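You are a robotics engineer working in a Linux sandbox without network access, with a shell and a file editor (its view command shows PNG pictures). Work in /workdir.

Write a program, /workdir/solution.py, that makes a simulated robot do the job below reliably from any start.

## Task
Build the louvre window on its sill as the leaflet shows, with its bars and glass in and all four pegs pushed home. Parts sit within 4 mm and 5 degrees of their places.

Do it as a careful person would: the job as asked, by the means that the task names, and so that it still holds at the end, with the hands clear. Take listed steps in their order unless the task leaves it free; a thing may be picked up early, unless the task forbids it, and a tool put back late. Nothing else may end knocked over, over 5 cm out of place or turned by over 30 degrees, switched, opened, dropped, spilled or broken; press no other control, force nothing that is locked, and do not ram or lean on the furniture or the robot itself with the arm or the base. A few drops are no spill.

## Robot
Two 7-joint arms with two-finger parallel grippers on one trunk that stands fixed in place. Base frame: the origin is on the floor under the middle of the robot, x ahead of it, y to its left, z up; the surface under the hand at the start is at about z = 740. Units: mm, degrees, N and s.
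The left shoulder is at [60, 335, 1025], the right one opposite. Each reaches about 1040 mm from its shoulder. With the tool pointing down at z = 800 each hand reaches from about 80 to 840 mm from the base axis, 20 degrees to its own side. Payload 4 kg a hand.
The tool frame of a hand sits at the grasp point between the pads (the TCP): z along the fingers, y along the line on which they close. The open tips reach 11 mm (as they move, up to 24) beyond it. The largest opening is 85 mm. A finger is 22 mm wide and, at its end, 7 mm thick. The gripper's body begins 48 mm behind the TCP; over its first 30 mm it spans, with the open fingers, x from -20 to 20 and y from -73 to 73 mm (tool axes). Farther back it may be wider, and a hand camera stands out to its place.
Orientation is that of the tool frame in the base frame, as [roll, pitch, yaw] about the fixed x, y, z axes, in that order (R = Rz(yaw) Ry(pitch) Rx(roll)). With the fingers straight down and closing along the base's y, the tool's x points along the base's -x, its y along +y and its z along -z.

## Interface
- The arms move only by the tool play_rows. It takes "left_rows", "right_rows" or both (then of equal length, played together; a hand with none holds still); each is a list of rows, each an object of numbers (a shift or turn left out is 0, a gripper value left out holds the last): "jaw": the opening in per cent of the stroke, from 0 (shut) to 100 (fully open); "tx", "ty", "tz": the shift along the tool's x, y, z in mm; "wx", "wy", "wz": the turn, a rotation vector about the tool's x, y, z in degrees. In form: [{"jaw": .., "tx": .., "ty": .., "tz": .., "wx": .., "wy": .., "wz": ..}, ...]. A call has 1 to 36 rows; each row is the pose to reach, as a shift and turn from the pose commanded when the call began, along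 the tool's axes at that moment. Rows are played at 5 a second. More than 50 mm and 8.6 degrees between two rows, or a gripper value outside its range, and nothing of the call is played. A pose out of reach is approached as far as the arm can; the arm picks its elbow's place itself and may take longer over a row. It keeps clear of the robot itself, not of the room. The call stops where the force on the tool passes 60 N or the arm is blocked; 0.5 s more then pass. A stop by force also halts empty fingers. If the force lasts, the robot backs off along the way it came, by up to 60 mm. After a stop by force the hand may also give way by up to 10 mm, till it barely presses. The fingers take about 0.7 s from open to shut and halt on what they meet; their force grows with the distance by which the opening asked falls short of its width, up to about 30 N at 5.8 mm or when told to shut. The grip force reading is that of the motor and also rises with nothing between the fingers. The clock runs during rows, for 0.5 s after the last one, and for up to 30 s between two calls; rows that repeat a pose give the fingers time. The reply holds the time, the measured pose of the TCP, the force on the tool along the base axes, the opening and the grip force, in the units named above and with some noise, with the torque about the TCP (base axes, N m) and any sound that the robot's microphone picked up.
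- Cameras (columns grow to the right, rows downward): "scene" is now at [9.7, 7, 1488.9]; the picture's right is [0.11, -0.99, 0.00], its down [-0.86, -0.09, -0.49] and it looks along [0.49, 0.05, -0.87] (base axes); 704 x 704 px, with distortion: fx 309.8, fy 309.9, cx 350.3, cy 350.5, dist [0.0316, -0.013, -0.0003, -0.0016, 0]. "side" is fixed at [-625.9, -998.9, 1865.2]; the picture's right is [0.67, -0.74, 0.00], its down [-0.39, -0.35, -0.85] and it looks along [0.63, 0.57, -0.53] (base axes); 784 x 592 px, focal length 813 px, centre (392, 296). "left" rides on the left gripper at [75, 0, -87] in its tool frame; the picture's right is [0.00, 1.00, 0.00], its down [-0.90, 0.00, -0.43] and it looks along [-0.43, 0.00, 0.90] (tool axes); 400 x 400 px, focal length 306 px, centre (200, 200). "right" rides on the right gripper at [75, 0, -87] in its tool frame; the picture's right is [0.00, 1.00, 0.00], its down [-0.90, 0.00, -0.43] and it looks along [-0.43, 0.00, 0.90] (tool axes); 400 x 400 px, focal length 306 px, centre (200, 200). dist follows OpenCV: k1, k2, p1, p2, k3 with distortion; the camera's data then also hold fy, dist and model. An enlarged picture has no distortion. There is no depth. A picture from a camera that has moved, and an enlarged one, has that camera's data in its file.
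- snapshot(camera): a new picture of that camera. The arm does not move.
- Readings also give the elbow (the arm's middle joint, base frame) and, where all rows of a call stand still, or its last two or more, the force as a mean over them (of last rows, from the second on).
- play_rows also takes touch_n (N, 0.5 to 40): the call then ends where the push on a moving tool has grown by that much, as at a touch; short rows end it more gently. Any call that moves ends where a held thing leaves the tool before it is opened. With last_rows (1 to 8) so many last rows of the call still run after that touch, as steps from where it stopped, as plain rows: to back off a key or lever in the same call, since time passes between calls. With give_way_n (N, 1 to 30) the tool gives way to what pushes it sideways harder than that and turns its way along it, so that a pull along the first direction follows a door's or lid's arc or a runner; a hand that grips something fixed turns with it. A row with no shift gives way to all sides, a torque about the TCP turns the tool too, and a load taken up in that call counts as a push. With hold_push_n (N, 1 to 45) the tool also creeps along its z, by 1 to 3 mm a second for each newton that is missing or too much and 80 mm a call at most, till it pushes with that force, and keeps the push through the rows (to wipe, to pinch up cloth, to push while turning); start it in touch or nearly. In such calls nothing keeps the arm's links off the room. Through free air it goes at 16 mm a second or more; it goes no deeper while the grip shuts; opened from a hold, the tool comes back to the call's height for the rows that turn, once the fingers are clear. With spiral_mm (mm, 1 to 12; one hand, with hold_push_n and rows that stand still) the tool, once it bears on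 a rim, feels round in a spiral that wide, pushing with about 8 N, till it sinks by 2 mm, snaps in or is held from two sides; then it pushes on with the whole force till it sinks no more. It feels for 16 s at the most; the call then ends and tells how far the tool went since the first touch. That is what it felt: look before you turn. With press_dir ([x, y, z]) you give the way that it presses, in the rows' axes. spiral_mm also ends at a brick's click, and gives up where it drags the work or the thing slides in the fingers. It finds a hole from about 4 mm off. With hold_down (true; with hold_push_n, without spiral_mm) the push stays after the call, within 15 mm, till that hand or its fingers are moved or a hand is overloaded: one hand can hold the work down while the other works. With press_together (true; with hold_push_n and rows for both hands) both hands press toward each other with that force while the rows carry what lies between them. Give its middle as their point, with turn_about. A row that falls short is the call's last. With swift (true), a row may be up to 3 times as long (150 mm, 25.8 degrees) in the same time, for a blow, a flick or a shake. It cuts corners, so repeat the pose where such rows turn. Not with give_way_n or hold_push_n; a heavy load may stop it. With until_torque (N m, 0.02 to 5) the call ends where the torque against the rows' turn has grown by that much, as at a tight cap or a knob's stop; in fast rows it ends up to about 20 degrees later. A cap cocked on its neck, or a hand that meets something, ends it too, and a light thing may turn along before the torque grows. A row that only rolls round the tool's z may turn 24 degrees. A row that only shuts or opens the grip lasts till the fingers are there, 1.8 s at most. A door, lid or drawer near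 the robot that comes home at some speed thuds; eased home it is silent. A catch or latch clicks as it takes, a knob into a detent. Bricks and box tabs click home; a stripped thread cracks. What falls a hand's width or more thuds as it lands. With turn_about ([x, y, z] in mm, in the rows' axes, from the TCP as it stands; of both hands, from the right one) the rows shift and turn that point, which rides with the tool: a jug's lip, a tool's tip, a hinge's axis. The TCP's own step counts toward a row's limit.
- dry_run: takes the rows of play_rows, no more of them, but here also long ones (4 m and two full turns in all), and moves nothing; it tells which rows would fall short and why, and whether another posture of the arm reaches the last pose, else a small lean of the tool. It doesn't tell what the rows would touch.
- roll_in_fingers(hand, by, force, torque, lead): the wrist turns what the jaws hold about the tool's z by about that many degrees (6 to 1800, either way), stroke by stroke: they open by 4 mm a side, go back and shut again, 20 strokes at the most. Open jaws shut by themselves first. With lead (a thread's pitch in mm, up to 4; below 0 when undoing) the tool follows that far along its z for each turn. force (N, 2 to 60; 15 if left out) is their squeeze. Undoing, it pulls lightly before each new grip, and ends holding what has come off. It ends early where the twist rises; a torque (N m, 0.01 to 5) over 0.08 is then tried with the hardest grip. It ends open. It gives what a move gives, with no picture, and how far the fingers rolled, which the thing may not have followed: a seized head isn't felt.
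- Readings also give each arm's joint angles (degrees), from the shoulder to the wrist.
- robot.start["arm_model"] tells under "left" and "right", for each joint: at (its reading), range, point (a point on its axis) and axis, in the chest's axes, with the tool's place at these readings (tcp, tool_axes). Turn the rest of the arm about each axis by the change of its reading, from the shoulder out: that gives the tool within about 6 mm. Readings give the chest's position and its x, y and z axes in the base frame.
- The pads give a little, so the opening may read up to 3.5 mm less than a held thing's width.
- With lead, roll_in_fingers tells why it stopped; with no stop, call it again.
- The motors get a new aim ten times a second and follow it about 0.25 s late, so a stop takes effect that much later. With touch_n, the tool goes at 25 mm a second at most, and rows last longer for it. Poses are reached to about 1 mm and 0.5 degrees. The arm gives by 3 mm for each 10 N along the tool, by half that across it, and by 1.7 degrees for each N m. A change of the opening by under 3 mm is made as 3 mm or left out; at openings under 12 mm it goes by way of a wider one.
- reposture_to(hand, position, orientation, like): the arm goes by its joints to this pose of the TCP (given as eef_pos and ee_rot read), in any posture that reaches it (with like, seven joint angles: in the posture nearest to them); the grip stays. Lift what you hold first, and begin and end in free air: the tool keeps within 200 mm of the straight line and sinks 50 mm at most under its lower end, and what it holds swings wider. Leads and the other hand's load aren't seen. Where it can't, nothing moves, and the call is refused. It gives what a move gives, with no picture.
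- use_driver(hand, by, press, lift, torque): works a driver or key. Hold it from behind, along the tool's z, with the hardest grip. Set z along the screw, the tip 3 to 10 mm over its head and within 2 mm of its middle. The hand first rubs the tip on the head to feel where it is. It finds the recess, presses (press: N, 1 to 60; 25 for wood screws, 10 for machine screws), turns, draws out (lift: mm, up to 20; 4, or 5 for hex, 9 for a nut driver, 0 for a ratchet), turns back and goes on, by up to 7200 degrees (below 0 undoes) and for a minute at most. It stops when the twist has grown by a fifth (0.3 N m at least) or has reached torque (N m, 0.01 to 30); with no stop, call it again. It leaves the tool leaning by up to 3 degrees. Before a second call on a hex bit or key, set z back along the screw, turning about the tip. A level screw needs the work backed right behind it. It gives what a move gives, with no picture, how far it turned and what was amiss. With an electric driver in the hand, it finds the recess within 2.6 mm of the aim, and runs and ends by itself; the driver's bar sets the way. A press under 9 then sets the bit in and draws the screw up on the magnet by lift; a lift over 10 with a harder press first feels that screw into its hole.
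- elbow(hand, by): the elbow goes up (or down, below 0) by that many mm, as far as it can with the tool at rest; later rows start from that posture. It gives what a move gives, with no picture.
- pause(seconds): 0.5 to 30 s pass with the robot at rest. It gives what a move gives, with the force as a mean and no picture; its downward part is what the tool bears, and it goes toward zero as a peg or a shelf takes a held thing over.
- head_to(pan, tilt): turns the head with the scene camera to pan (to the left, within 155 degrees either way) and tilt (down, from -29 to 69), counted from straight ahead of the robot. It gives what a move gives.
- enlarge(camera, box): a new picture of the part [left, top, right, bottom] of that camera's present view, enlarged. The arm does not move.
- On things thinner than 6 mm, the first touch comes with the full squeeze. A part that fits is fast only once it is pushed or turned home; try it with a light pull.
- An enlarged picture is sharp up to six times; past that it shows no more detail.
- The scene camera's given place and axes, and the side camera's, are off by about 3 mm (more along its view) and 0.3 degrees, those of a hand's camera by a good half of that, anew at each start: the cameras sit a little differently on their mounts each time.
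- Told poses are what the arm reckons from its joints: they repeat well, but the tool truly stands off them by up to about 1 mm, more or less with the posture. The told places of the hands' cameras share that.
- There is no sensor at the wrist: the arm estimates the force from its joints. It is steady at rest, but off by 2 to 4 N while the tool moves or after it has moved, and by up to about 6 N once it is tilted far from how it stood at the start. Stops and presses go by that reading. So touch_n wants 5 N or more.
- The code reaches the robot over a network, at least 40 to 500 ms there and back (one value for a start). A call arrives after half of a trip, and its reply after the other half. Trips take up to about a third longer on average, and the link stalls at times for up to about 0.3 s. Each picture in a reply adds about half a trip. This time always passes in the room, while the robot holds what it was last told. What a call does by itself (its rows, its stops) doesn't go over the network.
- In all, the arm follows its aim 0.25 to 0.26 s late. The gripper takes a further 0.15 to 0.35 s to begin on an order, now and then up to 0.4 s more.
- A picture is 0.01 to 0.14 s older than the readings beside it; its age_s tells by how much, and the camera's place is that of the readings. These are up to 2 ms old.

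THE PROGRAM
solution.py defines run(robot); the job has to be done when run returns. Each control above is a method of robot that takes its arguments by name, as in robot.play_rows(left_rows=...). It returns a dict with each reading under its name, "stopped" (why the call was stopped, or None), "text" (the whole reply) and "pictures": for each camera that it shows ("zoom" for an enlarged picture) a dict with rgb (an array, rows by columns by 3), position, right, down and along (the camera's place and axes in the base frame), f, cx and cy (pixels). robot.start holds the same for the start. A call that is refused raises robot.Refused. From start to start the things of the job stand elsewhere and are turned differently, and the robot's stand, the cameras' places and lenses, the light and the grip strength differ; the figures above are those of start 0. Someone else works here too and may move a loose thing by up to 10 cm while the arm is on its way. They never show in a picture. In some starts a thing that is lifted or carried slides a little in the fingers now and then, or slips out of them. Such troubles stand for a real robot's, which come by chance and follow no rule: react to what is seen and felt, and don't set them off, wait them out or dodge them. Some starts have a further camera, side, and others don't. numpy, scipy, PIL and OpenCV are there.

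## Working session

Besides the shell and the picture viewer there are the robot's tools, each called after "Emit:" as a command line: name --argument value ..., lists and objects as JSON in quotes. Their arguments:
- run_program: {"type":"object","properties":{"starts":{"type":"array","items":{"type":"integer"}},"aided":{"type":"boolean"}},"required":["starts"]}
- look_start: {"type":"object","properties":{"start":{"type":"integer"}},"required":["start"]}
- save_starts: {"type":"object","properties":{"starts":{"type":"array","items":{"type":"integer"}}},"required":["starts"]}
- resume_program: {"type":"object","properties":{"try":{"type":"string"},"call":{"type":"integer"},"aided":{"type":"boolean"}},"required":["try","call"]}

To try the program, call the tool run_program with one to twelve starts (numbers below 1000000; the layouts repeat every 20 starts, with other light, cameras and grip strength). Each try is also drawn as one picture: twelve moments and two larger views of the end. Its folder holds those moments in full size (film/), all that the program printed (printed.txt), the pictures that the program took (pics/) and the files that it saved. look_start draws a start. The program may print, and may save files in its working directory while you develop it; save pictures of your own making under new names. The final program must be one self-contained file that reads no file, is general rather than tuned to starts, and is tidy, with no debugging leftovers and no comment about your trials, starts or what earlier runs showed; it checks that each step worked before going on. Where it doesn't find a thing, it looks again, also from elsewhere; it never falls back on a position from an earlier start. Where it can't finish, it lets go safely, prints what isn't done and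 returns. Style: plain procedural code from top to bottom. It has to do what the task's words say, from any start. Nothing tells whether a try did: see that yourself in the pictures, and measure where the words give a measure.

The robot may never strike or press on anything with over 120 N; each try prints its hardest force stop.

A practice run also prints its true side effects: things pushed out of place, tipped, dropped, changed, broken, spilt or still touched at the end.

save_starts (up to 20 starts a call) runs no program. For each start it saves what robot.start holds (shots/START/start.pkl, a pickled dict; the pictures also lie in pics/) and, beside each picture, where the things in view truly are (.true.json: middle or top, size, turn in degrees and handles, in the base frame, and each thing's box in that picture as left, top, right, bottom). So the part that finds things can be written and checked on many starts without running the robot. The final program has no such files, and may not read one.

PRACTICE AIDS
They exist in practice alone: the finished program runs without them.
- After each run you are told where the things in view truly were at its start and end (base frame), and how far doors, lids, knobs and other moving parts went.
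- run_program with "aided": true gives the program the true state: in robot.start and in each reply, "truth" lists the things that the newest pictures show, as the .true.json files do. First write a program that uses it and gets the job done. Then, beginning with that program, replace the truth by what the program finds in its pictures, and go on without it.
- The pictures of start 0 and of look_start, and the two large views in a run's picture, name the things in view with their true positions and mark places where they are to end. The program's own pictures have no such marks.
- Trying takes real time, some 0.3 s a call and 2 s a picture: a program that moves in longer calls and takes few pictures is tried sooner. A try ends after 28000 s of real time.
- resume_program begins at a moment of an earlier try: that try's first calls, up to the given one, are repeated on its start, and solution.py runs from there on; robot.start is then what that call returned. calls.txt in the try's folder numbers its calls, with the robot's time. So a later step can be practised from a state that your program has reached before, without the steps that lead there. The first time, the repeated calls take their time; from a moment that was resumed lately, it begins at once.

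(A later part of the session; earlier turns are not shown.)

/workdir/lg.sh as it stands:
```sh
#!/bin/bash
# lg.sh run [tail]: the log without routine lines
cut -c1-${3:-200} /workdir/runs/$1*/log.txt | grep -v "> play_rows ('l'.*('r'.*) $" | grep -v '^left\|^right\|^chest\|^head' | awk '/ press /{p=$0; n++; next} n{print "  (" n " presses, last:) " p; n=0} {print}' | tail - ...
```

```bash
cd /workdir && grep -n 'press \|eased\|inspect peg\|backed\|lined\| in \[' runs/035_start40/log.txt | awk -F: '$1>140 && $1<266' | cut -c1-230
```

```text
141:230 press [1.1 0.0 0.6 9.3 0.6 -0.6] [-2.0 -0.2 -1.0 11.2 -3.5 1.8] [2.3 0.6 1.6 -9.7 1.2 0.2] [-179.8, -0.1, -93.2] [159.9, 18.2, 170.9]
143:231 press [1.1 0.0 0.7 9.4 0.2 -1.0] [-3.6 -0.0 -1.2 13.9 -3.7 2.5] [4.0 0.5 0.9 -11.7 1.3 0.2] [-179.7, -0.1, -93.2] [159.9, 18.0, 171.1]
145:232 press [1.1 0.0 0.7 10.9 0.1 -0.8] [-5.3 0.1 -1.4 14.7 -4.0 2.8] [7.1 0.3 -0.2 -14.1 1.5 -0.9] [-179.4, -0.1, -93.2] [160.0, 17.8, 171.2]
147:233 press [1.0 0.0 0.8 14.2 0.3 -0.5] [-6.8 0.3 -1.9 15.1 -4.7 2.8] [10.4 -0.9 -0.8 -14.2 1.7 -0.5] [-179.1, -0.1, -93.2] [160.0, 17.8, 171.3]
149:234 press [1.0 0.0 0.8 14.4 0.1 -0.5] [-8.3 0.3 -2.4 19.0 -5.2 3.0] [12.2 -1.1 -1.2 -18.8 1.5 -0.4] [-179.0, -0.2, -93.2] [160.0, 17.5, 171.5]
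151:235 press [1.0 0.0 0.8 14.8 0.9 -1.2] [-9.8 0.3 -3.0 21.0 -6.5 3.8] [13.8 -0.9 -0.1 -20.3 2.6 -0.8] [-178.9, -0.2, -93.2] [160.0, 17.3, 171.7]
153:236 press [1.0 0.0 0.9 14.9 0.7 -1.5] [-11.3 0.4 -3.5 23.4 -7.1 4.6] [17.3 -1.2 -1.6 -22.3 2.6 -1.4] [-178.6, -0.2, -93.2] [160.0, 17.1, 171.9]
155:237 press [0.9 0.0 0.9 15.1 0.7 -1.2] [-12.7 0.4 -4.2 25.5 -7.9 4.9] [18.4 -1.0 -0.7 -24.3 3.0 -1.8] [-178.5, -0.2, -93.2] [160.0, 16.9, 172.0]
156:238 eased 14.1 of 48.8 [1.2 0.0 0.6 13.6 0.4 -2.1] [-1.2 0.9 1.5 -0.3 0.6 0.2] [43.3, 53.6, -30.8, 93.3, 78.5, 33.2, 49.0]
158:243 inspect peg 243 [-39.1 -0.9 0.2 0.0 0.0 1.0] [0.55 1.00]
162:249 backed [12.0 -0.4 -2.6] [1.0 -0.6 0.9] [1.0, 53.8, -24.1, 76.4, 23.6, 54.9, 63.5] [398.1, 329.9, 1275.1]
163:253 press [0.0 0.0 0.0 0.0 0.0 0.0] [0.0 0.0 0.0 0.0 0.0 0.0] [0.0 0.0 0.0 0.0 0.0 0.0] [179.8, -0.1, -93.4] [160.1, 18.9, 169.4]
164:254 press [0.0 0.0 0.0 2.5 0.2 -0.8] [0.0 0.0 0.0 -0.3 -0.3 0.8] [0.0 0.0 -0.1 0.5 -0.4 0.3] [179.8, -0.1, -93.4] [160.1, 18.9, 169.4]
165:255 press [0.0 -0.1 0.0 6.9 -0.8 -0.1] [0.0 0.1 -0.0 -0.5 0.2 0.5] [0.1 -0.1 -0.1 0.0 0.6 0.6] [179.8, -0.1, -93.4] [160.1, 18.9, 169.4]
166:256 press [-0.1 0.0 0.0 8.9 -0.4 0.0] [0.1 0.0 -0.0 1.7 -0.2 0.6] [0.0 -0.1 -0.1 -2.4 1.3 1.0] [179.8, -0.1, -93.4] [160.1, 18.8, 169.5]
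168:257 press [-0.1 -0.1 0.1 9.3 0.0 -0.5] [0.2 0.1 -0.1 5.5 -0.8 1.2] [0.3 -0.1 -0.2 -6.2 0.4 1.8] [179.8, -0.1, -93.4] [160.2, 18.6, 169.8]
170:258 press [0.5 0.0 0.0 10.1 0.2 -0.6] [-0.2 0.0 -0.1 7.2 -1.5 1.9] [1.7 -0.4 -1.1 -8.2 0.7 1.5] [179.9, -0.1, -93.4] [160.2, 18.4, 169.9]
172:259 press [1.0 -0.1 -0.1 10.8 0.4 -0.5] [-1.5 0.1 -0.2 8.9 -2.2 2.3] [3.7 -0.4 -1.4 -9.9 1.6 0.6] [179.9, -0.1, -93.4] [160.2, 18.1, 170.0]
174:260 press [1.0 0.0 0.0 11.0 0.3 -0.7] [-3.0 0.1 -0.5 11.0 -2.6 2.8] [7.5 -1.5 -2.9 -12.6 2.0 0.5] [-179.8, -0.1, -93.4] [160.1, 18.0, 170.4]
176:261 press [1.0 0.0 0.1 11.2 0.3 -0.7] [-4.5 0.0 -1.0 13.2 -3.1 3.2] [10.5 -1.4 -2.7 -14.5 2.2 0.0] [-179.5, -0.2, -93.4] [160.1, 17.8, 170.6]
178:262 press [0.9 0.0 0.1 11.3 0.7 -1.0] [-5.9 -0.0 -1.4 15.5 -4.0 3.9] [12.4 -1.7 -3.3 -16.1 1.4 0.3] [-179.4, -0.2, -93.4] [160.1, 17.7, 170.7]
180:263 press [0.9 0.0 0.1 11.6 1.0 -1.0] [-7.2 -0.1 -2.0 17.5 -5.1 4.4] [13.5 -1.6 -2.4 -17.9 2.7 -0.6] [-179.3, -0.2, -93.4] [160.1, 17.5, 170.9]
182:264 press [0.9 0.0 0.2 11.8 1.2 -1.1] [-8.6 -0.2 -2.5 19.8 -6.0 5.0] [17.2 -1.9 -3.8 -20.0 2.8 -0.6] [-179.1, -0.2, -93.4] [160.1, 17.3, 171.1]
184:265 press [1.3 -0.2 0.3 12.1 1.0 -0.7] [-10.3 -0.0 -3.3 21.8 -6.7 5.0] [18.7 -2.0 -3.7 -23.3 2.7 -0.9] [-178.9, -0.2, -93.4] [160.2, 17.0, 171.2]
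186:266 press [1.3 -0.2 0.3 12.1 0.2 -0.7] [-12.3 0.0 -4.0 24.0 -6.8 5.2] [20.8 -1.7 -2.3 -24.3 2.9 -1.2] [-178.7, -0.2, -93.4] [160.1, 16.9, 171.3]
188:267 press [0.4 0.1 0.4 18.0 -1.6 -0.4] [-13.4 -0.1 -4.6 20.3 -5.4 5.1] [24.8 -3.0 -1.1 -21.7 2.4 -0.7] [-178.5, -0.2, -93.4] [160.1, 17.2, 171.0]
190:268 press [0.4 0.1 0.5 18.6 -0.2 -0.3] [-14.0 -0.4 -5.0 23.9 -6.7 5.1] [25.3 -2.0 0.4 -25.9 1.8 -1.1] [-178.4, -0.2, -93.4] [160.2, 16.9, 171.3]
192:269 press [0.3 0.1 0.5 19.5 0.4 -0.5] [-14.5 -0.5 -5.2 25.7 -7.9 5.3] [27.2 -2.3 -0.5 -26.9 2.7 -1.6] [-178.3, -0.2, -93.4] [160.2, 16.8, 171.5]
193:270 eased 19.1 of 45.1 [0.6 0.1 0.1 18.3 0.6 -1.3] [4.4 -0.6 0.9 -1.9 0.1 0.7] [43.1, 53.7, -30.0, 92.2, 76.4, 33.0, 51.2]
195:275 inspect peg 275 [-30.3 0.4 -0.2 0.0 -0.0 -0.9] [0.76 0.55 0.89 0.95]
199:281 backed [12.2 0.3 -3.0] [3.4 -1.2 1.1] [1.6, 53.6, -23.1, 76.5, 23.1, 54.5, 64.1] [396.8, 325.9, 1275.9]
200:284 press [0.0 0.0 0.0 0.0 0.0 0.0] [0.0 0.0 0.0 0.0 0.0 0.0] [0.0 0.0 0.0 0.0 0.0 0.0] [180.0, 0.2, -93.8] [160.0, 18.6, 169.7]
201:285 press [0.0 0.0 0.0 2.2 0.5 -1.0] [0.0 0.0 0.0 -0.0 -0.6 1.0] [-0.1 -0.1 -0.1 0.0 0.1 -0.7] [180.0, 0.2, -93.8] [160.0, 18.6, 169.7]
202:286 press [0.0 0.0 0.0 5.9 -0.1 -0.1] [-0.0 -0.0 -0.0 0.5 -0.6 0.5] [0.0 0.0 -0.2 -0.2 1.0 -0.5] [180.0, 0.2, -93.8] [160.0, 18.6, 169.7]
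203:287 press [0.0 0.0 0.0 8.3 0.4 0.0] [-0.0 -0.0 -0.0 2.3 -1.4 0.4] [0.2 -0.2 -0.1 -2.8 1.4 -0.2] [180.0, 0.2, -93.8] [159.9, 18.5, 169.9]
205:288 press [0.0 0.0 0.0 8.6 0.3 0.1] [-0.0 -0.0 -0.1 6.1 -1.9 0.2] [0.5 -0.1 -0.5 -7.4 0.3 0.7] [180.0, 0.2, -93.8] [160.0, 18.2, 170.1]
207:289 press [0.3 -0.1 0.0 8.9 0.5 -0.1] [-0.3 0.0 -0.1 8.3 -2.7 0.5] [1.2 -0.3 -0.6 -9.5 0.6 0.8] [180.0, 0.2, -93.9] [160.0, 18.0, 170.3]
209:290 press [0.9 -0.2 0.1 9.6 0.7 0.1] [-1.4 0.2 -0.3 9.8 -3.6 0.5] [1.6 0.1 -1.6 -10.9 1.4 1.2] [-179.9, 0.2, -93.9] [160.0, 17.9, 170.4]
211:291 press [0.9 -0.2 0.2 9.7 0.7 0.1] [-2.7 0.4 -0.7 11.9 -4.3 0.6] [4.8 -0.7 -1.7 -12.3 2.1 1.2] [-179.7, 0.0, -93.9] [159.9, 17.8, 170.5]
213:292 press [0.9 -0.2 0.2 9.8 0.6 0.1] [-4.1 0.5 -1.1 14.1 -4.8 0.7] [6.9 -0.8 -2.2 -15.8 1.4 2.1] [-179.6, 0.0, -93.9] [160.0, 17.6, 170.7]
215:293 press [0.9 -0.2 0.2 9.9 0.7 0.2] [-5.4 0.6 -1.5 16.2 -5.6 0.9] [8.9 -1.0 -3.2 -18.1 1.6 2.5] [-179.5, 0.0, -93.9] [160.0, 17.4, 170.9]
217:294 press [0.9 -0.2 0.3 10.1 0.7 0.2] [-6.8 0.7 -2.2 18.3 -6.4 1.2] [12.4 -2.3 -3.2 -20.0 2.4 1.5] [-179.2, -0.1, -93.9] [160.0, 17.2, 171.1]
219:295 press [0.8 -0.2 0.3 10.1 1.0 0.1] [-8.1 0.6 -2.8 20.6 -7.3 1.4] [13.5 -2.1 -2.3 -22.1 2.6 1.9] [-179.1, -0.1, -93.9] [160.0, 17.0, 171.2]
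221:296 press [0.8 -0.2 0.4 10.2 1.0 0.1] [-9.3 0.6 -3.4 22.8 -8.1 1.6] [16.7 -2.1 -3.3 -24.3 2.8 2.3] [-178.9, -0.1, -93.9] [160.0, 16.9, 171.4]
223:297 press [0.8 -0.2 0.4 10.3 1.0 0.2] [-10.5 0.6 -4.1 24.9 -9.0 1.8] [17.9 -1.8 -2.4 -26.3 3.0 2.6] [-178.7, -0.1, -93.9] [160.0, 16.7, 171.5]
225:298 press [0.8 -0.2 0.4 10.4 1.1 0.2] [-11.7 0.7 -4.7 27.1 -9.8 2.1] [19.1 -1.8 -1.4 -28.3 3.3 2.8] [-178.6, -0.1, -93.9] [159.9, 16.6, 171.7]
226:299 eased 9.5 of 36.3 [1.0 -0.2 0.1 9.4 1.7 -0.2] [-0.7 0.5 -0.8 -2.2 0.1 -0.6] [43.3, 53.5, -29.5, 91.6, 74.5, 32.4, 53.1]
228:304 inspect peg 304 [-31.3 0.4 0.3 0.0 0.0 -0.3] [0.45 0.70 0.95]
232:310 backed [12.3 -0.4 -2.5] [3.6 -0.6 0.3] [-0.5, 54.6, -27.3, 76.0, 26.7, 55.7, 61.8] [401.0, 339.0, 1271.0]
233:313 press [0.0 0.0 0.0 0.0 0.0 0.0] [0.0 0.0 0.0 0.0 0.0 0.0] [0.0 0.0 0.0 0.0 0.0 0.0] [179.9, -0.1, -93.8] [159.9, 19.0, 169.3]
234:314 press [0.0 0.0 0.0 2.8 -0.8 0.1] [0.0 0.0 0.0 -0.6 0.6 -0.1] [0.1 0.1 0.0 -0.8 0.7 0.5] [179.9, -0.1, -93.8] [159.9, 18.9, 169.3]
235:315 press [0.0 0.0 0.0 6.7 -0.1 0.3] [0.0 0.0 -0.0 -0.3 0.1 -0.3] [0.1 -0.1 -0.1 0.3 -0.4 0.5] [179.9, -0.1, -93.8] [160.0, 18.5, 169.4]
236:316 press [0.0 0.0 0.0 9.8 -0.6 0.4] [0.0 0.0 -0.0 0.8 0.0 -0.4] [0.2 0.0 -0.1 -1.5 -0.2 0.8] [179.9, -0.1, -93.8] [160.0, 18.4, 169.4]
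238:317 press [0.0 0.0 0.0 10.1 -0.7 0.5] [0.0 0.0 -0.0 4.7 -0.2 -0.6] [0.4 0.1 -0.3 -6.8 -1.3 2.1] [179.9, -0.1, -93.8] [160.1, 18.1, 169.6]
240:318 press [0.0 0.0 0.0 10.3 -0.6 0.5] [0.0 0.0 -0.1 7.0 -0.8 -0.6] [0.3 0.0 -0.2 -9.1 -1.2 2.3] [179.9, -0.1, -93.8] [160.1, 17.9, 169.8]
242:319 press [0.3 0.0 0.0 10.8 -0.6 0.4] [-0.3 0.0 -0.1 8.8 -1.3 -0.4] [0.7 -0.2 -0.1 -10.9 -0.4 2.5] [-180.0, -0.1, -93.8] [160.1, 17.8, 169.9]
244:320 press [1.3 0.0 0.0 11.8 0.1 0.4] [-1.7 0.0 -0.1 10.2 -2.4 -0.2] [2.8 1.2 -0.2 -12.2 -0.4 3.4] [-179.9, -0.1, -93.8] [160.0, 17.7, 170.0]
246:321 press [1.3 0.0 0.0 12.0 0.1 0.5] [-3.7 0.3 -0.2 12.1 -3.2 0.0] [6.6 0.4 -0.3 -14.6 0.0 3.6] [-179.7, -0.1, -93.8] [160.0, 17.6, 170.2]
248:322 press [1.2 0.0 0.1 12.1 0.0 0.5] [-5.5 0.5 -0.3 14.4 -3.8 0.3] [10.8 -1.0 -1.5 -16.5 0.7 2.5] [-179.4, -0.2, -93.9] [160.0, 17.4, 170.4]
250:323 press [1.2 0.0 0.1 12.2 0.0 0.6] [-7.3 0.6 -0.6 16.7 -4.5 0.3] [12.8 -1.1 -2.4 -18.7 1.0 2.8] [-179.3, -0.2, -93.9] [160.0, 17.2, 170.5]
252:324 press [1.2 0.0 0.2 12.3 0.1 0.6] [-9.1 0.6 -1.1 18.8 -5.2 0.5] [16.2 -1.1 -3.5 -21.2 -0.2 3.6] [-179.0, -0.2, -93.8] [160.1, 17.1, 170.6]
254:325 press [1.2 0.0 0.2 12.4 0.2 0.6] [-10.9 0.7 -1.7 21.0 -6.2 0.7] [19.1 -1.1 -3.4 -24.4 0.6 4.1] [-178.8, -0.2, -93.8] [160.0, 16.8, 170.8]
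256:326 press [1.1 0.0 0.3 12.6 0.2 0.7] [-12.6 0.8 -2.4 23.0 -7.0 0.9] [22.6 -2.3 -3.7 -26.5 0.7 4.4] [-178.5, -0.3, -93.8] [160.0, 16.7, 171.0]
258:327 press [1.1 0.0 0.3 12.7 0.3 0.7] [-14.2 0.8 -3.1 25.4 -8.0 1.2] [24.5 -2.4 -4.4 -28.7 0.8 4.5] [-178.4, -0.3, -93.8] [160.0, 16.5, 171.1]
260:328 press [1.1 0.0 0.4 12.8 0.4 0.8] [-15.9 0.8 -4.0 27.5 -9.0 1.4] [27.4 -2.3 -4.0 -30.8 1.4 3.6] [-178.1, -0.3, -93.8] [160.0, 16.3, 171.3]
261:329 eased 11.6 of 37.3 [1.0 0.8 0.0 11.6 0.3 0.5] [-0.6 0.5 0.8 -1.6 0.9 0.2] [43.2, 53.4, -29.3, 91.5, 73.9, 32.2, 53.3]
263:334 inspect peg 334 [-29.9 1.4 -0.1 0.0 -0.0 -2.2] [0.52 0.64 0.89 1.00]
```

```bash
cd /workdir && grep -n 'eased\|inspect peg\|backed\|lined\|TROUBLE\|GAVE' runs/035_start53/log.txt | cut -c1-230; grep -n 'press ' runs/035_start53/log.txt | tail -14 | cut -c1-230
```

```text
30:47 lined [-0.02 0.09 -0.25] [0.16 0.07 -0.05] [29.9, 49.4, -47.4, 50.2, 51.9, 78.3, 124.1]
39:66 lined [-0.65 -0.27 -0.14] [0.32 0.02 0.22] [23.8, 44.3, -46.5, 60.3, 48.7, 73.3, 123.4]
48:85 lined [0.60 -0.83 0.32] [0.10 0.03 0.37] [18.8, 40.4, -45.2, 66.6, 45.3, 70.1, 124.3]
57:104 lined [-0.58 0.32 0.62] [-0.17 0.14 0.02] [13.9, 36.5, -45.0, 73.5, 44.2, 66.8, 123.1]
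67:124 lined [-0.79 0.74 -0.31] [-0.34 -0.13 0.22] [9.5, 32.9, -42.8, 78.3, 40.4, 63.5, 126.2]
76:142 lined [0.34 -0.37 0.21] [-0.17 -0.20 0.26] [-16.9, 28.6, -57.4, 88.0, 37.9, 63.9, 133.7]
85:159 lined [-0.07 0.34 -0.05] [0.37 -0.03 0.02] [29.2, 47.6, -48.3, 51.2, 50.1, 84.9, 114.9]
102:190 backed [12.5 -0.2 -2.7] [2.9 0.3 -2.3] [8.1, 58.1, -12.7, 62.3, 12.4, 60.3, 69.7] [413.9, 284.9, 1247.9]
104:195 lined [0.15 -0.08 -0.56] [0.10 -0.04 0.16] [37.7, 65.2, -46.3, 68.3, 62.8, 64.5, 87.0]
120:204 eased 0.9 of 0.0 [1.3 0.2 0.0 2.1 0.5 -1.1] [-0.5 -0.3 0.0 1.3 1.6 -2.1] [37.2, 66.1, -46.0, 65.8, 62.1, 64.8, 89.6]
122:210 inspect peg 210 [-43.1 -0.4 -0.1 -0.0 -0.0 0.5] [0.67 1.00]
126:216 backed [12.4 -0.7 -2.3] [3.0 -1.6 -1.0] [7.9, 58.5, -13.4, 61.6, 13.0, 61.0, 69.6] [415.1, 285.9, 1246.0]
163:240 eased 36.7 of 49.1 [0.6 0.3 0.1 35.4 1.5 -0.2] [-0.1 -0.4 -0.3 -2.8 1.9 0.4] [35.5, 54.4, -29.2, 89.3, 71.1, 28.0, 66.2]
165:245 inspect peg 245 [-15.6 0.6 0.5 -0.0 0.0 -0.8] [0.60 0.52 0.56 0.66 1.00]
169:251 backed [12.5 0.4 -2.6] [2.9 -0.2 -0.8] [7.9, 58.5, -13.4, 61.6, 13.4, 61.1, 69.6] [415.0, 285.9, 1246.1]
196:269 eased 9.3 of 21.6 [1.1 -0.1 0.5 8.8 1.4 0.1] [0.5 0.3 -1.2 -0.7 0.4 -0.3] [35.3, 54.7, -29.7, 88.6, 70.1, 28.8, 67.3]
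198:274 inspect peg 274 [-14.6 1.1 -0.0 -0.0 -0.0 -2.0] [0.56 0.57 0.56 0.72 0.92 1.00]
202:280 backed [12.5 -0.2 -2.7] [3.1 0.4 -0.8] [7.8, 58.8, -13.7, 60.9, 13.4, 61.6, 69.8] [417.0, 286.0, 1243.9]
229:297 eased 8.7 of 20.6 [1.1 0.3 0.6 8.0 1.2 0.0] [2.2 -0.5 -2.5 -2.2 2.5 -1.2] [35.7, 54.5, -28.6, 88.5, 68.8, 27.9, 68.3]
231:302 inspect peg 302 [-14.3 1.4 0.0 -0.0 -0.0 -2.2] [0.53 0.56 0.38 0.57 0.94 1.00]
235:308 backed [12.4 0.1 -2.3] [1.8 -0.9 -0.1] [7.7, 59.0, -13.9, 60.6, 13.6, 61.8, 70.1] [417.0, 287.0, 1242.8]
263:327 eased 9.1 of 20.3 [1.1 -0.3 -0.3 8.6 1.3 -0.5] [1.6 -0.2 -1.0 -1.8 -1.2 -1.8] [37.0, 54.0, -26.5, 88.6, 67.6, 26.9, 68.6]
265:332 inspect peg 332 [-13.9 1.3 0.0 -0.0 0.0 -2.7] [0.51 0.47 0.52 0.56 0.85 1.00]
269:338 backed [12.5 -0.3 -3.2] [2.3 -1.1 0.5] [7.3, 59.3, -15.2, 60.3, 14.9, 61.9, 69.6] [418.9, 290.1, 1241.2]
296:357 eased 8.2 of 19.9 [1.2 0.0 0.2 8.0 0.7 -0.7] [1.7 -1.1 -1.4 -4.4 -1.5 -0.3] [37.3, 53.9, -25.8, 88.2, 66.2, 26.7, 69.3]
299:362 inspect peg 362 [-13.6 1.3 0.1 -0.0 0.0 -2.4] [0.42 0.39 0.50 0.56 0.71 1.00]
304:368 backed [12.5 -0.1 -3.0] [2.9 -1.3 0.5] [7.3, 59.3, -14.8, 60.1, 14.3, 62.0, 70.0] [419.1, 290.1, 1241.0]
331:387 eased 9.1 of 19.6 [1.1 0.3 0.8 8.5 0.7 -0.5] [-0.2 0.2 -1.5 -2.1 1.0 1.1] [36.7, 54.3, -26.3, 87.6, 64.9, 26.5, 70.9]
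334:392 inspect peg 392 [-13.3 1.3 0.1 -0.0 0.0 -2.2] [0.58 0.43 0.38 0.48 0.77 1.00]
335:392 GAVE UP the peg does not go home
306:373 press [0.0 0.0 0.0 3.2 -0.8 0.2] [0.0 0.0 0.0 -1.0 0.7 -0.2] [0.0 0.0 0.1 0.6 0.9 -0.5] [-179.8, -0.2, -91.8] [159.6, 18.4, 171.2]
307:374 press [0.0 0.0 0.0 6.2 0.2 0.2] [-0.0 0.0 0.0 0.2 0.1 -0.4] [0.1 0.0 -0.1 0.0 1.1 1.6] [-179.8, -0.2, -91.8] [159.6, 18.4, 171.2]
308:375 press [0.0 0.0 0.0 7.5 0.2 0.0] [0.0 0.0 -0.0 3.1 -0.1 -0.0] [0.2 -0.2 -0.2 -4.6 -0.4 2.1] [-179.8, -0.2, -91.8] [159.7, 18.1, 171.5]
310:376 press [0.0 0.0 0.0 7.8 0.2 0.0] [-0.0 -0.0 -0.0 6.3 -0.5 0.3] [0.4 -0.1 -0.3 -8.1 -0.9 2.5] [-179.8, -0.2, -91.8] [159.8, 17.9, 171.6]
312:377 press [0.5 -0.1 0.1 8.2 0.7 -0.1] [-0.5 0.1 -0.2 8.4 -1.5 0.8] [1.1 0.1 -0.6 -10.1 -1.9 2.7] [-179.7, -0.2, -91.8] [159.8, 17.8, 171.8]
314:378 press [1.1 0.0 0.4 8.7 0.8 -0.1] [-1.9 0.0 -0.6 10.1 -2.5 1.2] [2.9 -0.3 -1.8 -10.2 0.7 0.4] [-179.6, -0.2, -91.8] [159.7, 17.6, 171.9]
316:379 press [1.1 0.0 0.5 8.8 0.8 0.3] [-3.5 0.1 -1.2 12.1 -3.1 0.9] [5.6 -1.3 -1.8 -13.5 -1.0 1.3] [-179.4, -0.3, -91.8] [159.8, 17.4, 172.0]
318:380 press [1.1 0.0 0.5 8.9 0.8 0.3] [-5.2 -0.1 -1.7 14.3 -4.0 1.0] [9.7 -1.8 -3.4 -15.8 -1.2 1.9] [-179.1, -0.3, -91.8] [159.8, 17.3, 172.2]
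320:381 press [1.0 0.0 0.6 9.0 0.7 0.4] [-6.7 -0.3 -2.6 16.5 -4.7 1.0] [12.8 -1.9 -3.6 -18.2 -1.0 2.4] [-178.9, -0.3, -91.8] [159.8, 17.1, 172.3]
322:382 press [1.0 0.0 0.6 9.2 0.7 0.4] [-8.2 -0.4 -3.4 18.7 -5.6 1.2] [14.1 -1.8 -2.9 -21.8 -1.7 3.5] [-178.7, -0.3, -91.8] [159.8, 16.9, 172.4]
324:383 press [1.0 0.0 0.7 9.3 0.6 0.4] [-9.7 -0.6 -4.2 20.9 -6.4 1.5] [17.1 -2.0 -2.6 -24.0 -1.8 4.1] [-178.5, -0.3, -91.8] [159.8, 16.8, 172.6]
326:384 press [1.0 0.0 0.7 9.6 0.5 0.2] [-11.2 -0.8 -5.0 22.9 -7.3 2.1] [18.4 -1.9 -1.8 -25.9 -1.1 3.0] [-178.3, -0.3, -91.8] [159.8, 16.5, 172.8]
328:385 press [0.9 0.0 0.8 9.8 0.5 0.2] [-12.6 -0.9 -5.7 25.2 -8.1 2.5] [22.6 -2.4 -3.0 -28.3 -1.1 3.7] [-178.1, -0.3, -91.8] [159.8, 16.4, 172.9]
330:386 press [0.9 0.0 0.8 10.0 0.4 0.3] [-14.0 -1.2 -6.6 27.4 -8.8 2.8] [24.0 -2.3 -2.3 -31.6 -1.1 3.8] [-178.0, -0.4, -91.8] [159.9, 16.1, 173.1]
```

```bash
cd /workdir && ./lg.sh 035_start50 75 210
```

```text
122 in [0.04 0.37 0.44 -0.27 0.25 -0.09] [-2.5 2.1 4.5]
127 spot sill [127] [595.0 42.5 780.0][-0.00 -0.00 -17.51] [-0.0 -0.1 0.0 -0.0 0.0 0.0] 0.98
127 inspect bar 127 [-0.0 0.0 -0.0 0.6 -0.8 0.0] [1.00]
127 ==== SAVE jamb1_0 call 127
129 spot jamb stand [129] [462.4 306.1 780.0][0.00 0.00 -2.11] [-0.0 -0.6 -0.0 -0.0 -0.0 -0.1] 1.00
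131 grip jamb [0.1 -0.3 -0.0 0.1 0.3 -0.0] [16.2, -3.9, 11.6, 122.9, 2.1, 43.2, 176.2]
137 sight [136, 137] [-0.1 -0.3 0.4 -0.4 -0.3 -0.2] held [0.95] [0.95 0.95] anchors [0.99 1.00] ['[0.2 0.5 -0.4]', '[-0.1 -0.1 0.0]']
140 lined [-0.47 -0.39 0.40] [0.18 0.10 0.06] [153.9, -37.0, 112.0, 83.2, 41.8, 66.9, 153.6]
140 in [-0.28 -0.60 34.40 0.18 0.10 0.06] [-1.5 -0.2 -3.7]
141 in [-0.14 0.20 -0.29 0.28 0.00 0.09] [-2.4 2.1 4.5]
144 reposture left [122.0, -20.2, 112.3, 69.5, 18.9, 102.2, 145.7] [146.1, 441.0, 1422.0]
145     -> [-49.7, 20.1, -60.1, 67.0, 17.8, 101.9, 145.1] [143.9, 442.1, 1422.0] [449.9 409.8 1179.6][180.00 0.20 -150.00]
146 spot sill [146] [595.1 42.7 780.0][-0.00 -0.00 -17.51] [0.0 0.2 0.0 0.0 -0.0 0.0] 0.98
146 inspect jamb 146 [-0.2 0.2 -1.7 -0.3 0.4 0.3] [0.92]
146 ==== SAVE jamb2_0 call 146
148 spot jamb stand [148] [462.3 306.0 780.0][0.00 0.00 -2.09] [-0.1 -0.1 -0.0 0.0 -0.0 0.0] 1.00
150 grip jamb [-0.4 0.0 0.7 -0.1 -0.3 -0.4] [-42.4, 22.9, -62.2, 104.2, 32.2, 50.1, 149.3]
156 sight [155, 156] [1.4 0.6 6.4 -0.3 -0.8 -0.4] held [0.96] [0.94 0.97] anchors [0.99 0.98] ['[0.5 0.3 -0.2]', '[0.1 0.1 -0.1]']
158 lined [0.27 -0.15 0.11] [0.32 0.11 0.19] [21.0, 41.8, -54.0, 65.0, 46.6, 77.0, 127.5]
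158 in [0.35 -0.23 34.11 0.32 0.11 0.19] [-0.1 -0.1 -3.8]
159 in [-0.41 -0.10 -0.09 0.41 0.11 0.12] [-1.0 0.8 4.4]
163 spot sill [163] [595.1 42.7 780.0][-0.00 -0.00 -17.51] [0.0 -0.0 0.0 -0.0 -0.0 0.0] 0.98
163 inspect jamb 163 [0.0 -0.3 -0.7 -0.1 0.1 0.1] [0.94]
163 ==== SAVE peg1_0 call 163
164 spot head rail [164] [403.3 60.1 772.0][-0.00 -0.00 6.29] [-0.1 0.0 -0.0 -0.0 -0.0 0.0] 1.00
165 spot head rail [165] [403.4 60.1 772.0][-0.00 -0.00 6.28] [0.1 -0.1 -0.0 -0.0 0.0 -0.0] 1.00
167 spot head rail [167] [403.1 60.8 772.0][0.00 -0.00 6.27] [-0.2 0.7 -0.0 0.0 0.0 -0.0] 1.00
169 grip head rail [0.5 0.2 -0.0 -0.1 -0.1 0.1] [13.1, 42.1, -26.1, 115.8, 24.0, 19.2, 29.5]
173    > play_rows ('l', '[390.3 64.3 766.4]', '[-0.5 -0.8 -4.1]', 58.0) stopped in row 7 (left hand): TOUCH
178 spot head rail [178] [390.7 64.1 772.0][-0.00 -0.00 -17.97] [0.1 -0.5 -0.0 -0.0 -0.0 -0.1] 0.99
179 spot head rail [179] [390.7 64.0 772.0][-0.00 -0.00 -17.96] [0.0 -0.1 -0.0 -0.0 -0.0 0.0] 1.00
181 spot peg block [181] [440.9 -355.5 777.0][-0.00 -0.00 -27.62] [-0.1 -0.2 -0.0 0.0 0.0 0.0] 0.96
183 grip peg [0.5 0.2 -0.7 0.1 -0.2 0.1] [5.5, 37.5, -20.9, 125.6, 63.0, 33.9, 73.4]
184 aside [0.0 0.0 0.0] roll -10
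185 STRAIN right [0.0 45.8 0.0]
186 STRAIN left [0.0 81.8 6.5]
187 SHORT left [-11.5 23.2 -280.5 -0.0 -41.9 3.3] [31.4, 64.4, -21.5, 4.3, 66.6, 115.0, 96.9]
187 TROUBLE the left arm did not get where it was sent
187 time_s: 335.1
187 ==== SAVE trouble187 call 187
191 STRAIN left [44.7 0.0 0.0]
193 spot sill [193] [595.1 42.6 780.0][-0.00 -0.00 -17.51] [-0.0 -0.0 0.0 -0.0 -0.0 -0.0] 0.97
193 ==== SAVE peg1_1 call 193
194 spot head rail [194] [390.6 63.9 772.0][-0.00 -0.00 -17.95] [-0.1 -0.1 -0.0 -0.0 -0.0 0.0] 1.00
195 spot head rail [195] [390.6 63.9 772.0][-0.00 -0.00 -17.95] [0.0 0.0 -0.0 -0.0 -0.0 0.0] 1.00
196 STRAIN left [0.0 81.8 6.5]
197 SHORT left [-12.3 21.8 -278.5 0.2 -42.5 2.7] [31.8, 65.1, -15.9, 3.0, 62.0, 115.0, 97.1]
197 TROUBLE the left arm did not get where it was sent
197 time_s: 347.6
197 ==== SAVE trouble197 call 197
201 STRAIN left [46.2 0.0 0.0]
203 spot sill [203] [595.0 42.6 780.0][-0.00 -0.00 -17.50] [-0.1 -0.1 -0.0 0.0 0.0 0.0] 0.92
203 ==== SAVE peg1_2 call 203
204 spot head rail [204] [390.6 63.9 772.0][-0.00 -0.00 -17.95] [-0.0 -0.1 -0.0 -0.0 -0.0 0.0] 1.00
205 spot head rail [205] [390.6 63.9 772.0][-0.00 -0.00 -17.94] [0.0 0.1 -0.0 -0.0 -0.0 0.0] 1.00
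206 STRAIN left [0.0 81.8 6.4]
207 SHORT left [-11.6 22.1 -278.9 0.1 -42.1 3.0] [31.9, 64.9, -7.6, 2.8, 53.6, 115.0, 97.7]
207 TROUBLE the left arm did not get where it was sent
207 time_s: 362.4
207 ==== SAVE trouble207 call 207
211 STRAIN left [45.8 0.0 0.0]
212 reposture left [-20.9, 12.7, -13.0, 67.5, 3.2, 100.0, 158.8] [143.1, 367.9, 1436.0]
213     -> [-49.7, 20.4, -60.5, 66.9, 18.3, 102.1, 144.9] [145.1, 443.9, 1421.3] [450.1 409.8 1179.5][179.90 0.10 -150.10]
214 spot sill [214] [595.0 42.6 780.0][-0.00 -0.00 -17.50] [0.0 0.0 0.0 -0.0 0.0 -0.0] 0.00
215 spot sill [215] [418.5 54.4 780.0][-0.00 -0.00 -17.96] [-171.8 -41.8 -0.0 0.0 -0.0 -0.5] 0.51
215 STRAIN left [0.0 0.0 13.7]
217 spot sill [217] [594.9 43.1 780.0][-0.00 -0.00 -17.63] [-0.2 0.5 0.0 -0.0 -0.0 -0.1] 0.77
219 spot sill [219] [594.9 43.1 780.0][-0.00 -0.00 -17.63] [0.0 0.0 0.0 0.0 0.0 -0.0] 0.00
220 spot sill [220] [418.5 54.4 780.0][-0.00 -0.00 -17.96] [-171.6 -42.7 -0.0 0.0 -0.0 -0.3] 0.52
220 STRAIN left [0.0 0.0 13.5]
222 spot sill [222] [595.3 43.1 780.0][-0.00 -0.00 -17.59] [0.3 0.0 0.0 -0.0 -0.0 0.0] 0.76
222 GAVE UP cannot see the sill
222 time_s: 385.2
222 ==== SAVE trouble222 call 222
227    > play_rows ('r', '[491.5 219.0 767.7]', '[-2.1 2.5 -0.5]', 14.8) stopped in row 17 (right hand): TOUCH
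```

```bash
cd /workdir && ./lg.sh 035_start47 62 210
```

```text
145 spot sill [145] [584.6 47.7 780.0][0.00 0.00 -1.29] [-0.0 -0.0 0.0 0.0 -0.0 0.0] 1.00
145 inspect jamb 145 [-0.0 0.0 -1.5 -0.1 0.3 -0.2] [0.89]
145 ==== SAVE jamb2_0 call 145
147 spot jamb stand [147] [528.0 314.2 780.0][0.00 0.00 6.20] [-0.7 0.3 -0.0 0.0 0.0 0.0] 1.00
149 grip jamb [-0.4 0.2 0.6 -0.3 -0.0 0.0] [-33.0, 30.5, -55.3, 92.3, 38.2, 56.7, 141.2]
155 sight [154, 155] [-0.9 -0.4 4.5 -0.0 -0.0 0.4] held [0.90] [0.96 0.86] anchors [1.00 1.00] ['[-0.4 -0.7 -0.5]', '[-0.1 -0.0 0.1]']
158 lined [-0.47 -0.03 -0.10] [-0.13 -0.03 -0.00] [26.9, 45.7, -49.9, 55.9, 49.6, 83.1, 113.7]
158 in [-0.48 0.02 33.90 -0.13 -0.03 -0.00] [-0.6 -0.2 -2.6]
159 in [-0.36 -0.16 -3.60 -0.13 0.06 0.40] [-0.4 -0.8 -1.9]
163 spot sill [163] [584.6 47.8 780.0][0.00 0.00 -1.29] [0.0 0.0 -0.0 0.0 -0.0 0.0] 1.00
163 inspect jamb 163 [-0.0 0.3 -1.0 0.0 0.2 0.1] [0.88]
163 ==== SAVE peg1_0 call 163
164 spot head rail [164] [365.7 46.5 772.0][-0.00 -0.00 -2.48] [-0.1 -0.1 -0.0 -0.0 -0.0 0.0] 0.99
165 spot head rail [165] [365.8 46.5 772.0][-0.00 -0.00 -2.47] [0.1 -0.0 -0.0 -0.0 -0.0 0.0] 1.00
167 spot peg block [167] [454.0 -350.0 777.0][0.00 0.00 29.16] [0.6 -1.0 -0.0 -0.0 0.0 -0.2] 0.96
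169 grip peg [-0.3 0.3 -0.0 0.0 -0.0 0.1] [-67.7, 77.6, -87.1, 126.2, 88.7, 68.1, 149.8]
170 aside [0.0 0.0 0.0] roll 0
171 STRAIN right [0.0 28.9 0.0]
175 backed [12.2 -0.1 -2.7] [1.2 -2.0 1.4] [3.1, 58.7, -23.3, 64.5, 22.9, 60.9, 64.1] [417.9, 317.1, 1245.9]
178 sight [177, 178] [-0.6 0.2 -0.5 0.0 0.6 0.2] held [1.00] [1.00 0.00] anchors [0.98 1.00] ['[-0.1 0.4 -0.3]', '[-0.0 0.0 -0.0]']
179 lined [-0.50 0.29 -0.01] [-0.26 -0.37 0.14] [39.2, 65.6, -46.8, 67.4, 63.4, 66.0, 85.3]
179 in [-35.50 0.15 -0.33 -0.26 -0.37 0.14] [0.4 -0.1 -0.4]
180    > play_rows ('r', '[464.0 189.7 775.8]', '[-0.2 0.3 -2.4]', 14.3) stopped in row 11 (right hand): TOUCH
181 in [-22.44 0.28 -0.70 -0.26 -0.17 0.24] [-0.5 -0.3 -1.3]
  (8 presses, last:) 188 press [0.9 0.0 0.4 5.9 0.3 -0.1] [-5.7 -0.2 -1.4 12.5 -2.8 1.0] [9.6 -1.1 -2.1 -15.0 -1.7 0.8] [-179.2, 0.0, -91.4] [-179.6, 13.9, 179.8]
189 eased 5.0 of 0.0 [1.0 0.0 0.3 5.8 0.3 -0.6] [-0.4 -0.4 0.4 0.4 2.4 -1.9] [38.4, 66.6, -46.5, 64.5, 62.6, 66.1, 89.0]
195 spot sill [195] [585.0 47.8 780.0][0.00 0.00 -1.49] [0.4 0.1 0.0 0.0 -0.0 -0.2] 0.97
195 inspect peg 195 [-38.7 -0.1 0.3 -0.0 0.0 0.5] [0.65 1.00]
195 ==== SAVE peg1_1 call 195
196 spot head rail [196] [365.6 46.4 772.0][-0.00 -0.00 -2.48] [-0.1 -0.1 -0.0 -0.0 -0.0 -0.0] 0.99
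197 spot head rail [197] [365.8 46.5 772.0][-0.00 -0.00 -2.47] [0.1 0.1 -0.0 -0.0 -0.0 0.0] 1.00
201 backed [12.9 0.1 -2.5] [0.6 -0.8 0.4] [3.2, 59.0, -23.5, 63.7, 23.1, 61.6, 64.2] [418.9, 316.0, 1243.9]
  (23 presses, last:) 225 press [1.3 -0.1 0.7 47.5 -0.5 1.0] [-12.8 -2.9 -6.3 26.4 -8.6 3.7] [23.9 0.4 -0.3 -31.1 -2.1 4.2] [-178.3, 0.2, -91.5] [160.1, 16.5, 173.6]
226 eased 46.2 of 44.7 [1.5 -0.2 0.3 46.0 0.2 0.3] [2.8 -0.7 -0.7 -3.2 -0.7 1.9] [34.1, 56.1, -32.2, 86.7, 70.2, 30.8, 68.8]
231 spot sill [231] [585.8 47.9 780.0][0.00 -0.00 -1.99] [0.8 0.2 0.0 0.0 -0.0 -0.5] 0.95
231 inspect peg 231 [-0.6 -0.0 -0.1 -0.0 -0.0 -0.0] [1.00]
231 ==== SAVE peg2_0 call 231
232 spot head rail [232] [365.6 46.4 772.0][-0.00 -0.00 -2.48] [-0.1 -0.1 -0.0 -0.0 -0.0 -0.0] 0.99
233 spot head rail [233] [365.8 46.5 772.0][-0.00 -0.00 -2.47] [0.1 0.1 -0.0 -0.0 -0.0 0.0] 1.00
235 spot peg block [235] [453.9 -350.6 777.0][0.00 0.00 28.64] [-0.4 -0.5 -0.0 -0.0 0.0 -0.5] 0.88
237 grip peg [-0.4 -0.4 -0.6 -0.0 -0.0 -0.2] [-64.5, 70.6, -81.7, 130.4, 89.0, 60.0, 142.3]
238 aside [0.0 0.0 0.0] roll 0
243    > play_rows ('l', '[656.4 -83.2 783.9]', '[0.2 -2.1 0.8]', 0.0) stopped in row 9 (left hand): TOUCH
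244 backed [13.2 -0.7 -2.4] [-0.2 -2.2 0.6] [13.1, 68.6, -31.4, 51.9, 4.8, 52.2, 66.5] [442.0, 247.1, 1182.0]
247 sight [246, 247] [-0.6 -0.2 -0.0 0.0 0.5 0.1] held [1.00] [1.00 0.00] anchors [1.00 1.00] ['[-0.3 0.2 -0.7]', '[0.0 0.1 -0.0]']
249 lined [0.13 0.23 -0.20] [0.08 -0.02 -0.33] [9.5, 46.8, -43.5, 115.2, 74.0, 41.6, 73.7]
249 in [-34.87 0.52 -0.21 0.08 -0.02 -0.33] [-0.3 0.0 -0.1]
250    > play_rows ('r', '[459.5 -86.2 777.3]', '[1.5 1.1 -1.0]', 14.3) stopped in row 11 (right hand): TOUCH
251 in [-20.31 0.53 -0.28 -0.02 0.18 -0.25] [1.5 1.0 -1.0]
  (5 presses, last:) 255 press [1.4 1.1 -0.3 3.0 -1.6 0.3] [-4.5 -1.4 0.6 7.7 0.9 0.2] [7.7 0.0 -2.0 -14.6 -3.5 2.8] [-179.4, -27.1, -91.8] [-179.8, 14.0, 177.7]
256 eased 1.7 of 0.0 [1.5 1.1 -0.3 3.0 -1.8 0.0] [0.3 1.7 1.6 0.5 -2.2 -1.4] [8.2, 47.6, -43.4, 112.7, 72.7, 42.0, 77.6]
262 spot sill [262] [576.9 51.6 780.0][0.00 -0.00 0.77] [-9.0 3.4 -0.0 -0.0 0.0 2.8] 0.38
263 spot sill [263] [556.2 56.1 780.0][0.00 -0.00 9.60] [-29.8 7.1 -0.0 -0.0 -0.0 11.6] 0.89
264 spot sill [264] [556.4 56.2 780.0][0.00 -0.00 9.61] [0.2 0.1 0.0 0.0 -0.0 0.0] 0.96
265 spot sill [265] [556.3 56.1 780.0][0.00 -0.00 9.61] [-0.1 0.0 -0.0 0.0 -0.0 0.0] 0.96
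265 inspect peg 265 [-42.6 9.8 -0.2 -0.0 -0.0 -12.1] [0.42 0.71 0.55 0.60 0.54 0.46 0.49]
266 spot peg block [266] [452.9 -349.9 777.0][0.00 0.00 28.86] [-0.5 1.1 -0.0 0.0 -0.0 0.2] 0.94
267 spot peg block [267] [452.9 -349.8 777.0][0.00 -0.00 28.84] [0.1 0.0 -0.0 0.0 -0.0 -0.0] 0.99
268 stray peg 268 0.42857142857142855
268 GAVE UP cannot find the peg
268 time_s: 556.9
268 ==== SAVE trouble268 call 268
```

```bash
cd /workdir && ls runs/035_start47 runs/035_start47/film | head -120 | tr '\n' ' '; echo; sed -n '/^251 in/,/^262 spot/p' runs/035_start47/log.txt | cut -c1-220; sed -n '255,263p' runs/035_start47/calls.txt | cut -c1-300; cat mont.py
```

```text
runs/035_start47: calls.txt film film.png job_bar1_0.pkl job_bar2_0.pkl job_bar3_0.pkl job_bar4_0.pkl job_bar5_0.pkl job_jamb1_0.pkl job_jamb2_0.pkl job_peg1_0.pkl job_peg1_1.pkl job_peg2_0.pkl job_trouble268.pkl log.txt ov0036.jpg ov0043.jpg ov0044.jpg ov0053.jpg ov0055.jpg ov0062.jpg ov0063.jpg ov0071.jpg ov0073.jpg ov0080.jpg ov0081.jpg ov0089.jpg ov0091.jpg ov0098.jpg ov0099.jpg ov0108.jpg ov0110.jpg ov0117.jpg ov0118.jpg ov0127.jpg ov0129.jpg ov0136.jpg ov0137.jpg ov0145.jpg ov0147.jpg ov0154.jpg ov0155.jpg ov0163.jpg ov0167.jpg ov0177.jpg ov0178.jpg ov0195.jpg ov0231.jpg ov0235.jpg ov0246.jpg ov0247.jpg ov0262.jpg ov0265.jpg ov0268.jpg ov0269.jpg ov0270.jpg ov0271.jpg pics printed.txt solution.py views.pkl  runs/035_start47/film: 00_0s.png 01_26s.png 02_54s.png 03_85s.png 04_111s.png 05_141s.png 06_181s.png 07_228s.png 08_290s.png 09_382s.png 10_477s.png 11_566s.png 
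251 in [-20.31 0.53 -0.28 -0.02 0.18 -0.25] [1.5 1.0 -1.0]
251 press [0.0 0.0 0.0 0.0 0.0 0.0] [0.0 0.0 0.0 0.0 0.0 0.0] [0.0 0.0 0.0 0.0 0.0 0.0] [-179.9, -27.2, -92.1] [180.0, 14.3, 177.6]
252 press [-0.1 0.0 0.0 -0.1 0.0 -0.2] [0.1 0.0 0.0 2.3 -0.1 0.2] [0.1 0.2 0.2 -4.2 -0.8 -0.4] [-179.9, -27.2, -92.1] [180.0, 14.4, 177.7]
253    > play_rows ('l', '[657.3 -82.9 783.9]', '[2.5 -2.6 1.2]', 0.0) ('r', '[459.6 -86.5 777.4]', '[-7.3 -1.9 1.8]', 14.3) 
253 press [0.8 0.4 0.1 0.1 -0.3 0.1] [-0.6 -0.4 -0.1 4.3 0.0 -0.1] [3.0 -0.2 0.6 -8.8 -2.9 2.8] [-179.7, -27.2, -92.0] [-179.9, 14.3, 177.6]
254    > play_rows ('l', '[657.9 -82.4 783.4]', '[3.7 -0.9 0.9]', 0.0) ('r', '[462.1 -87.6 777.9]', '[-6.9 -2.2 1.8]', 14.3) 
254 press [1.4 0.9 -0.4 2.6 -1.4 0.6] [-2.4 -1.1 0.5 4.0 0.7 -0.2] [4.2 1.5 0.3 -8.4 -3.2 2.8] [-179.6, -27.1, -91.9] [-179.9, 14.5, 177.6]
255    > play_rows ('l', '[657.9 -82.2 783.5]', '[7.2 -2.4 -1.4]', 0.0) ('r', '[462.5 -87.8 777.6]', '[-13.1 -2.5 1.8]', 14.3) 
255 press [1.4 1.1 -0.3 3.0 -1.6 0.3] [-4.5 -1.4 0.6 7.7 0.9 0.2] [7.7 0.0 -2.0 -14.6 -3.5 2.8] [-179.4, -27.1, -91.8] [-179.8, 14.0, 177.7]
256 eased 1.7 of 0.0 [1.5 1.1 -0.3 3.0 -1.8 0.0] [0.3 1.7 1.6 0.5 -2.2 -1.4] [8.2, 47.6, -43.4, 112.7, 72.7, 42.0, 77.6]
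262 spot sill [262] [576.9 51.6 780.0][0.00 -0.00 0.77] [-9.0 3.4 -0.0 -0.0 0.0 2.8] 0.38
255 537.2 s play_rows
256 540.0 s play_rows
257 541.5 s play_rows
258 543.0 s play_rows
259 545.8 s play_rows
260 551.9 s play_rows
261 556.9 s play_rows
262 557.3 s enlarge
263 558.1 s enlarge
import sys
from PIL import Image, ImageDraw
# usage: mont.py out cols size files...
out,cols,size=sys.argv[1],int(sys.argv[2]),int(sys.argv[3]); fs=sys.argv[4:]
rows=(len(fs)+cols-1)//cols
ims=[Image.open(f).convert('RGB') for f in fs]
h=int(size*ims[0].height/ims[0].width)
W=Image.new('RGB',(cols*size,rows*h))
for j,(f,im) in enumerate(zip(fs,ims)):
    s=min(size/im.width,h/im.height)
    im=im.resize((int(im.width*s),int(im.height*s)),Image.LANCZOS)
    ImageDraw.Draw(im).text((3,3),f.split('/')[-1],fill=(255,255,0))
    W.paste(im,((j%cols)*size,(j//cols)*h))
W.save(out)
```

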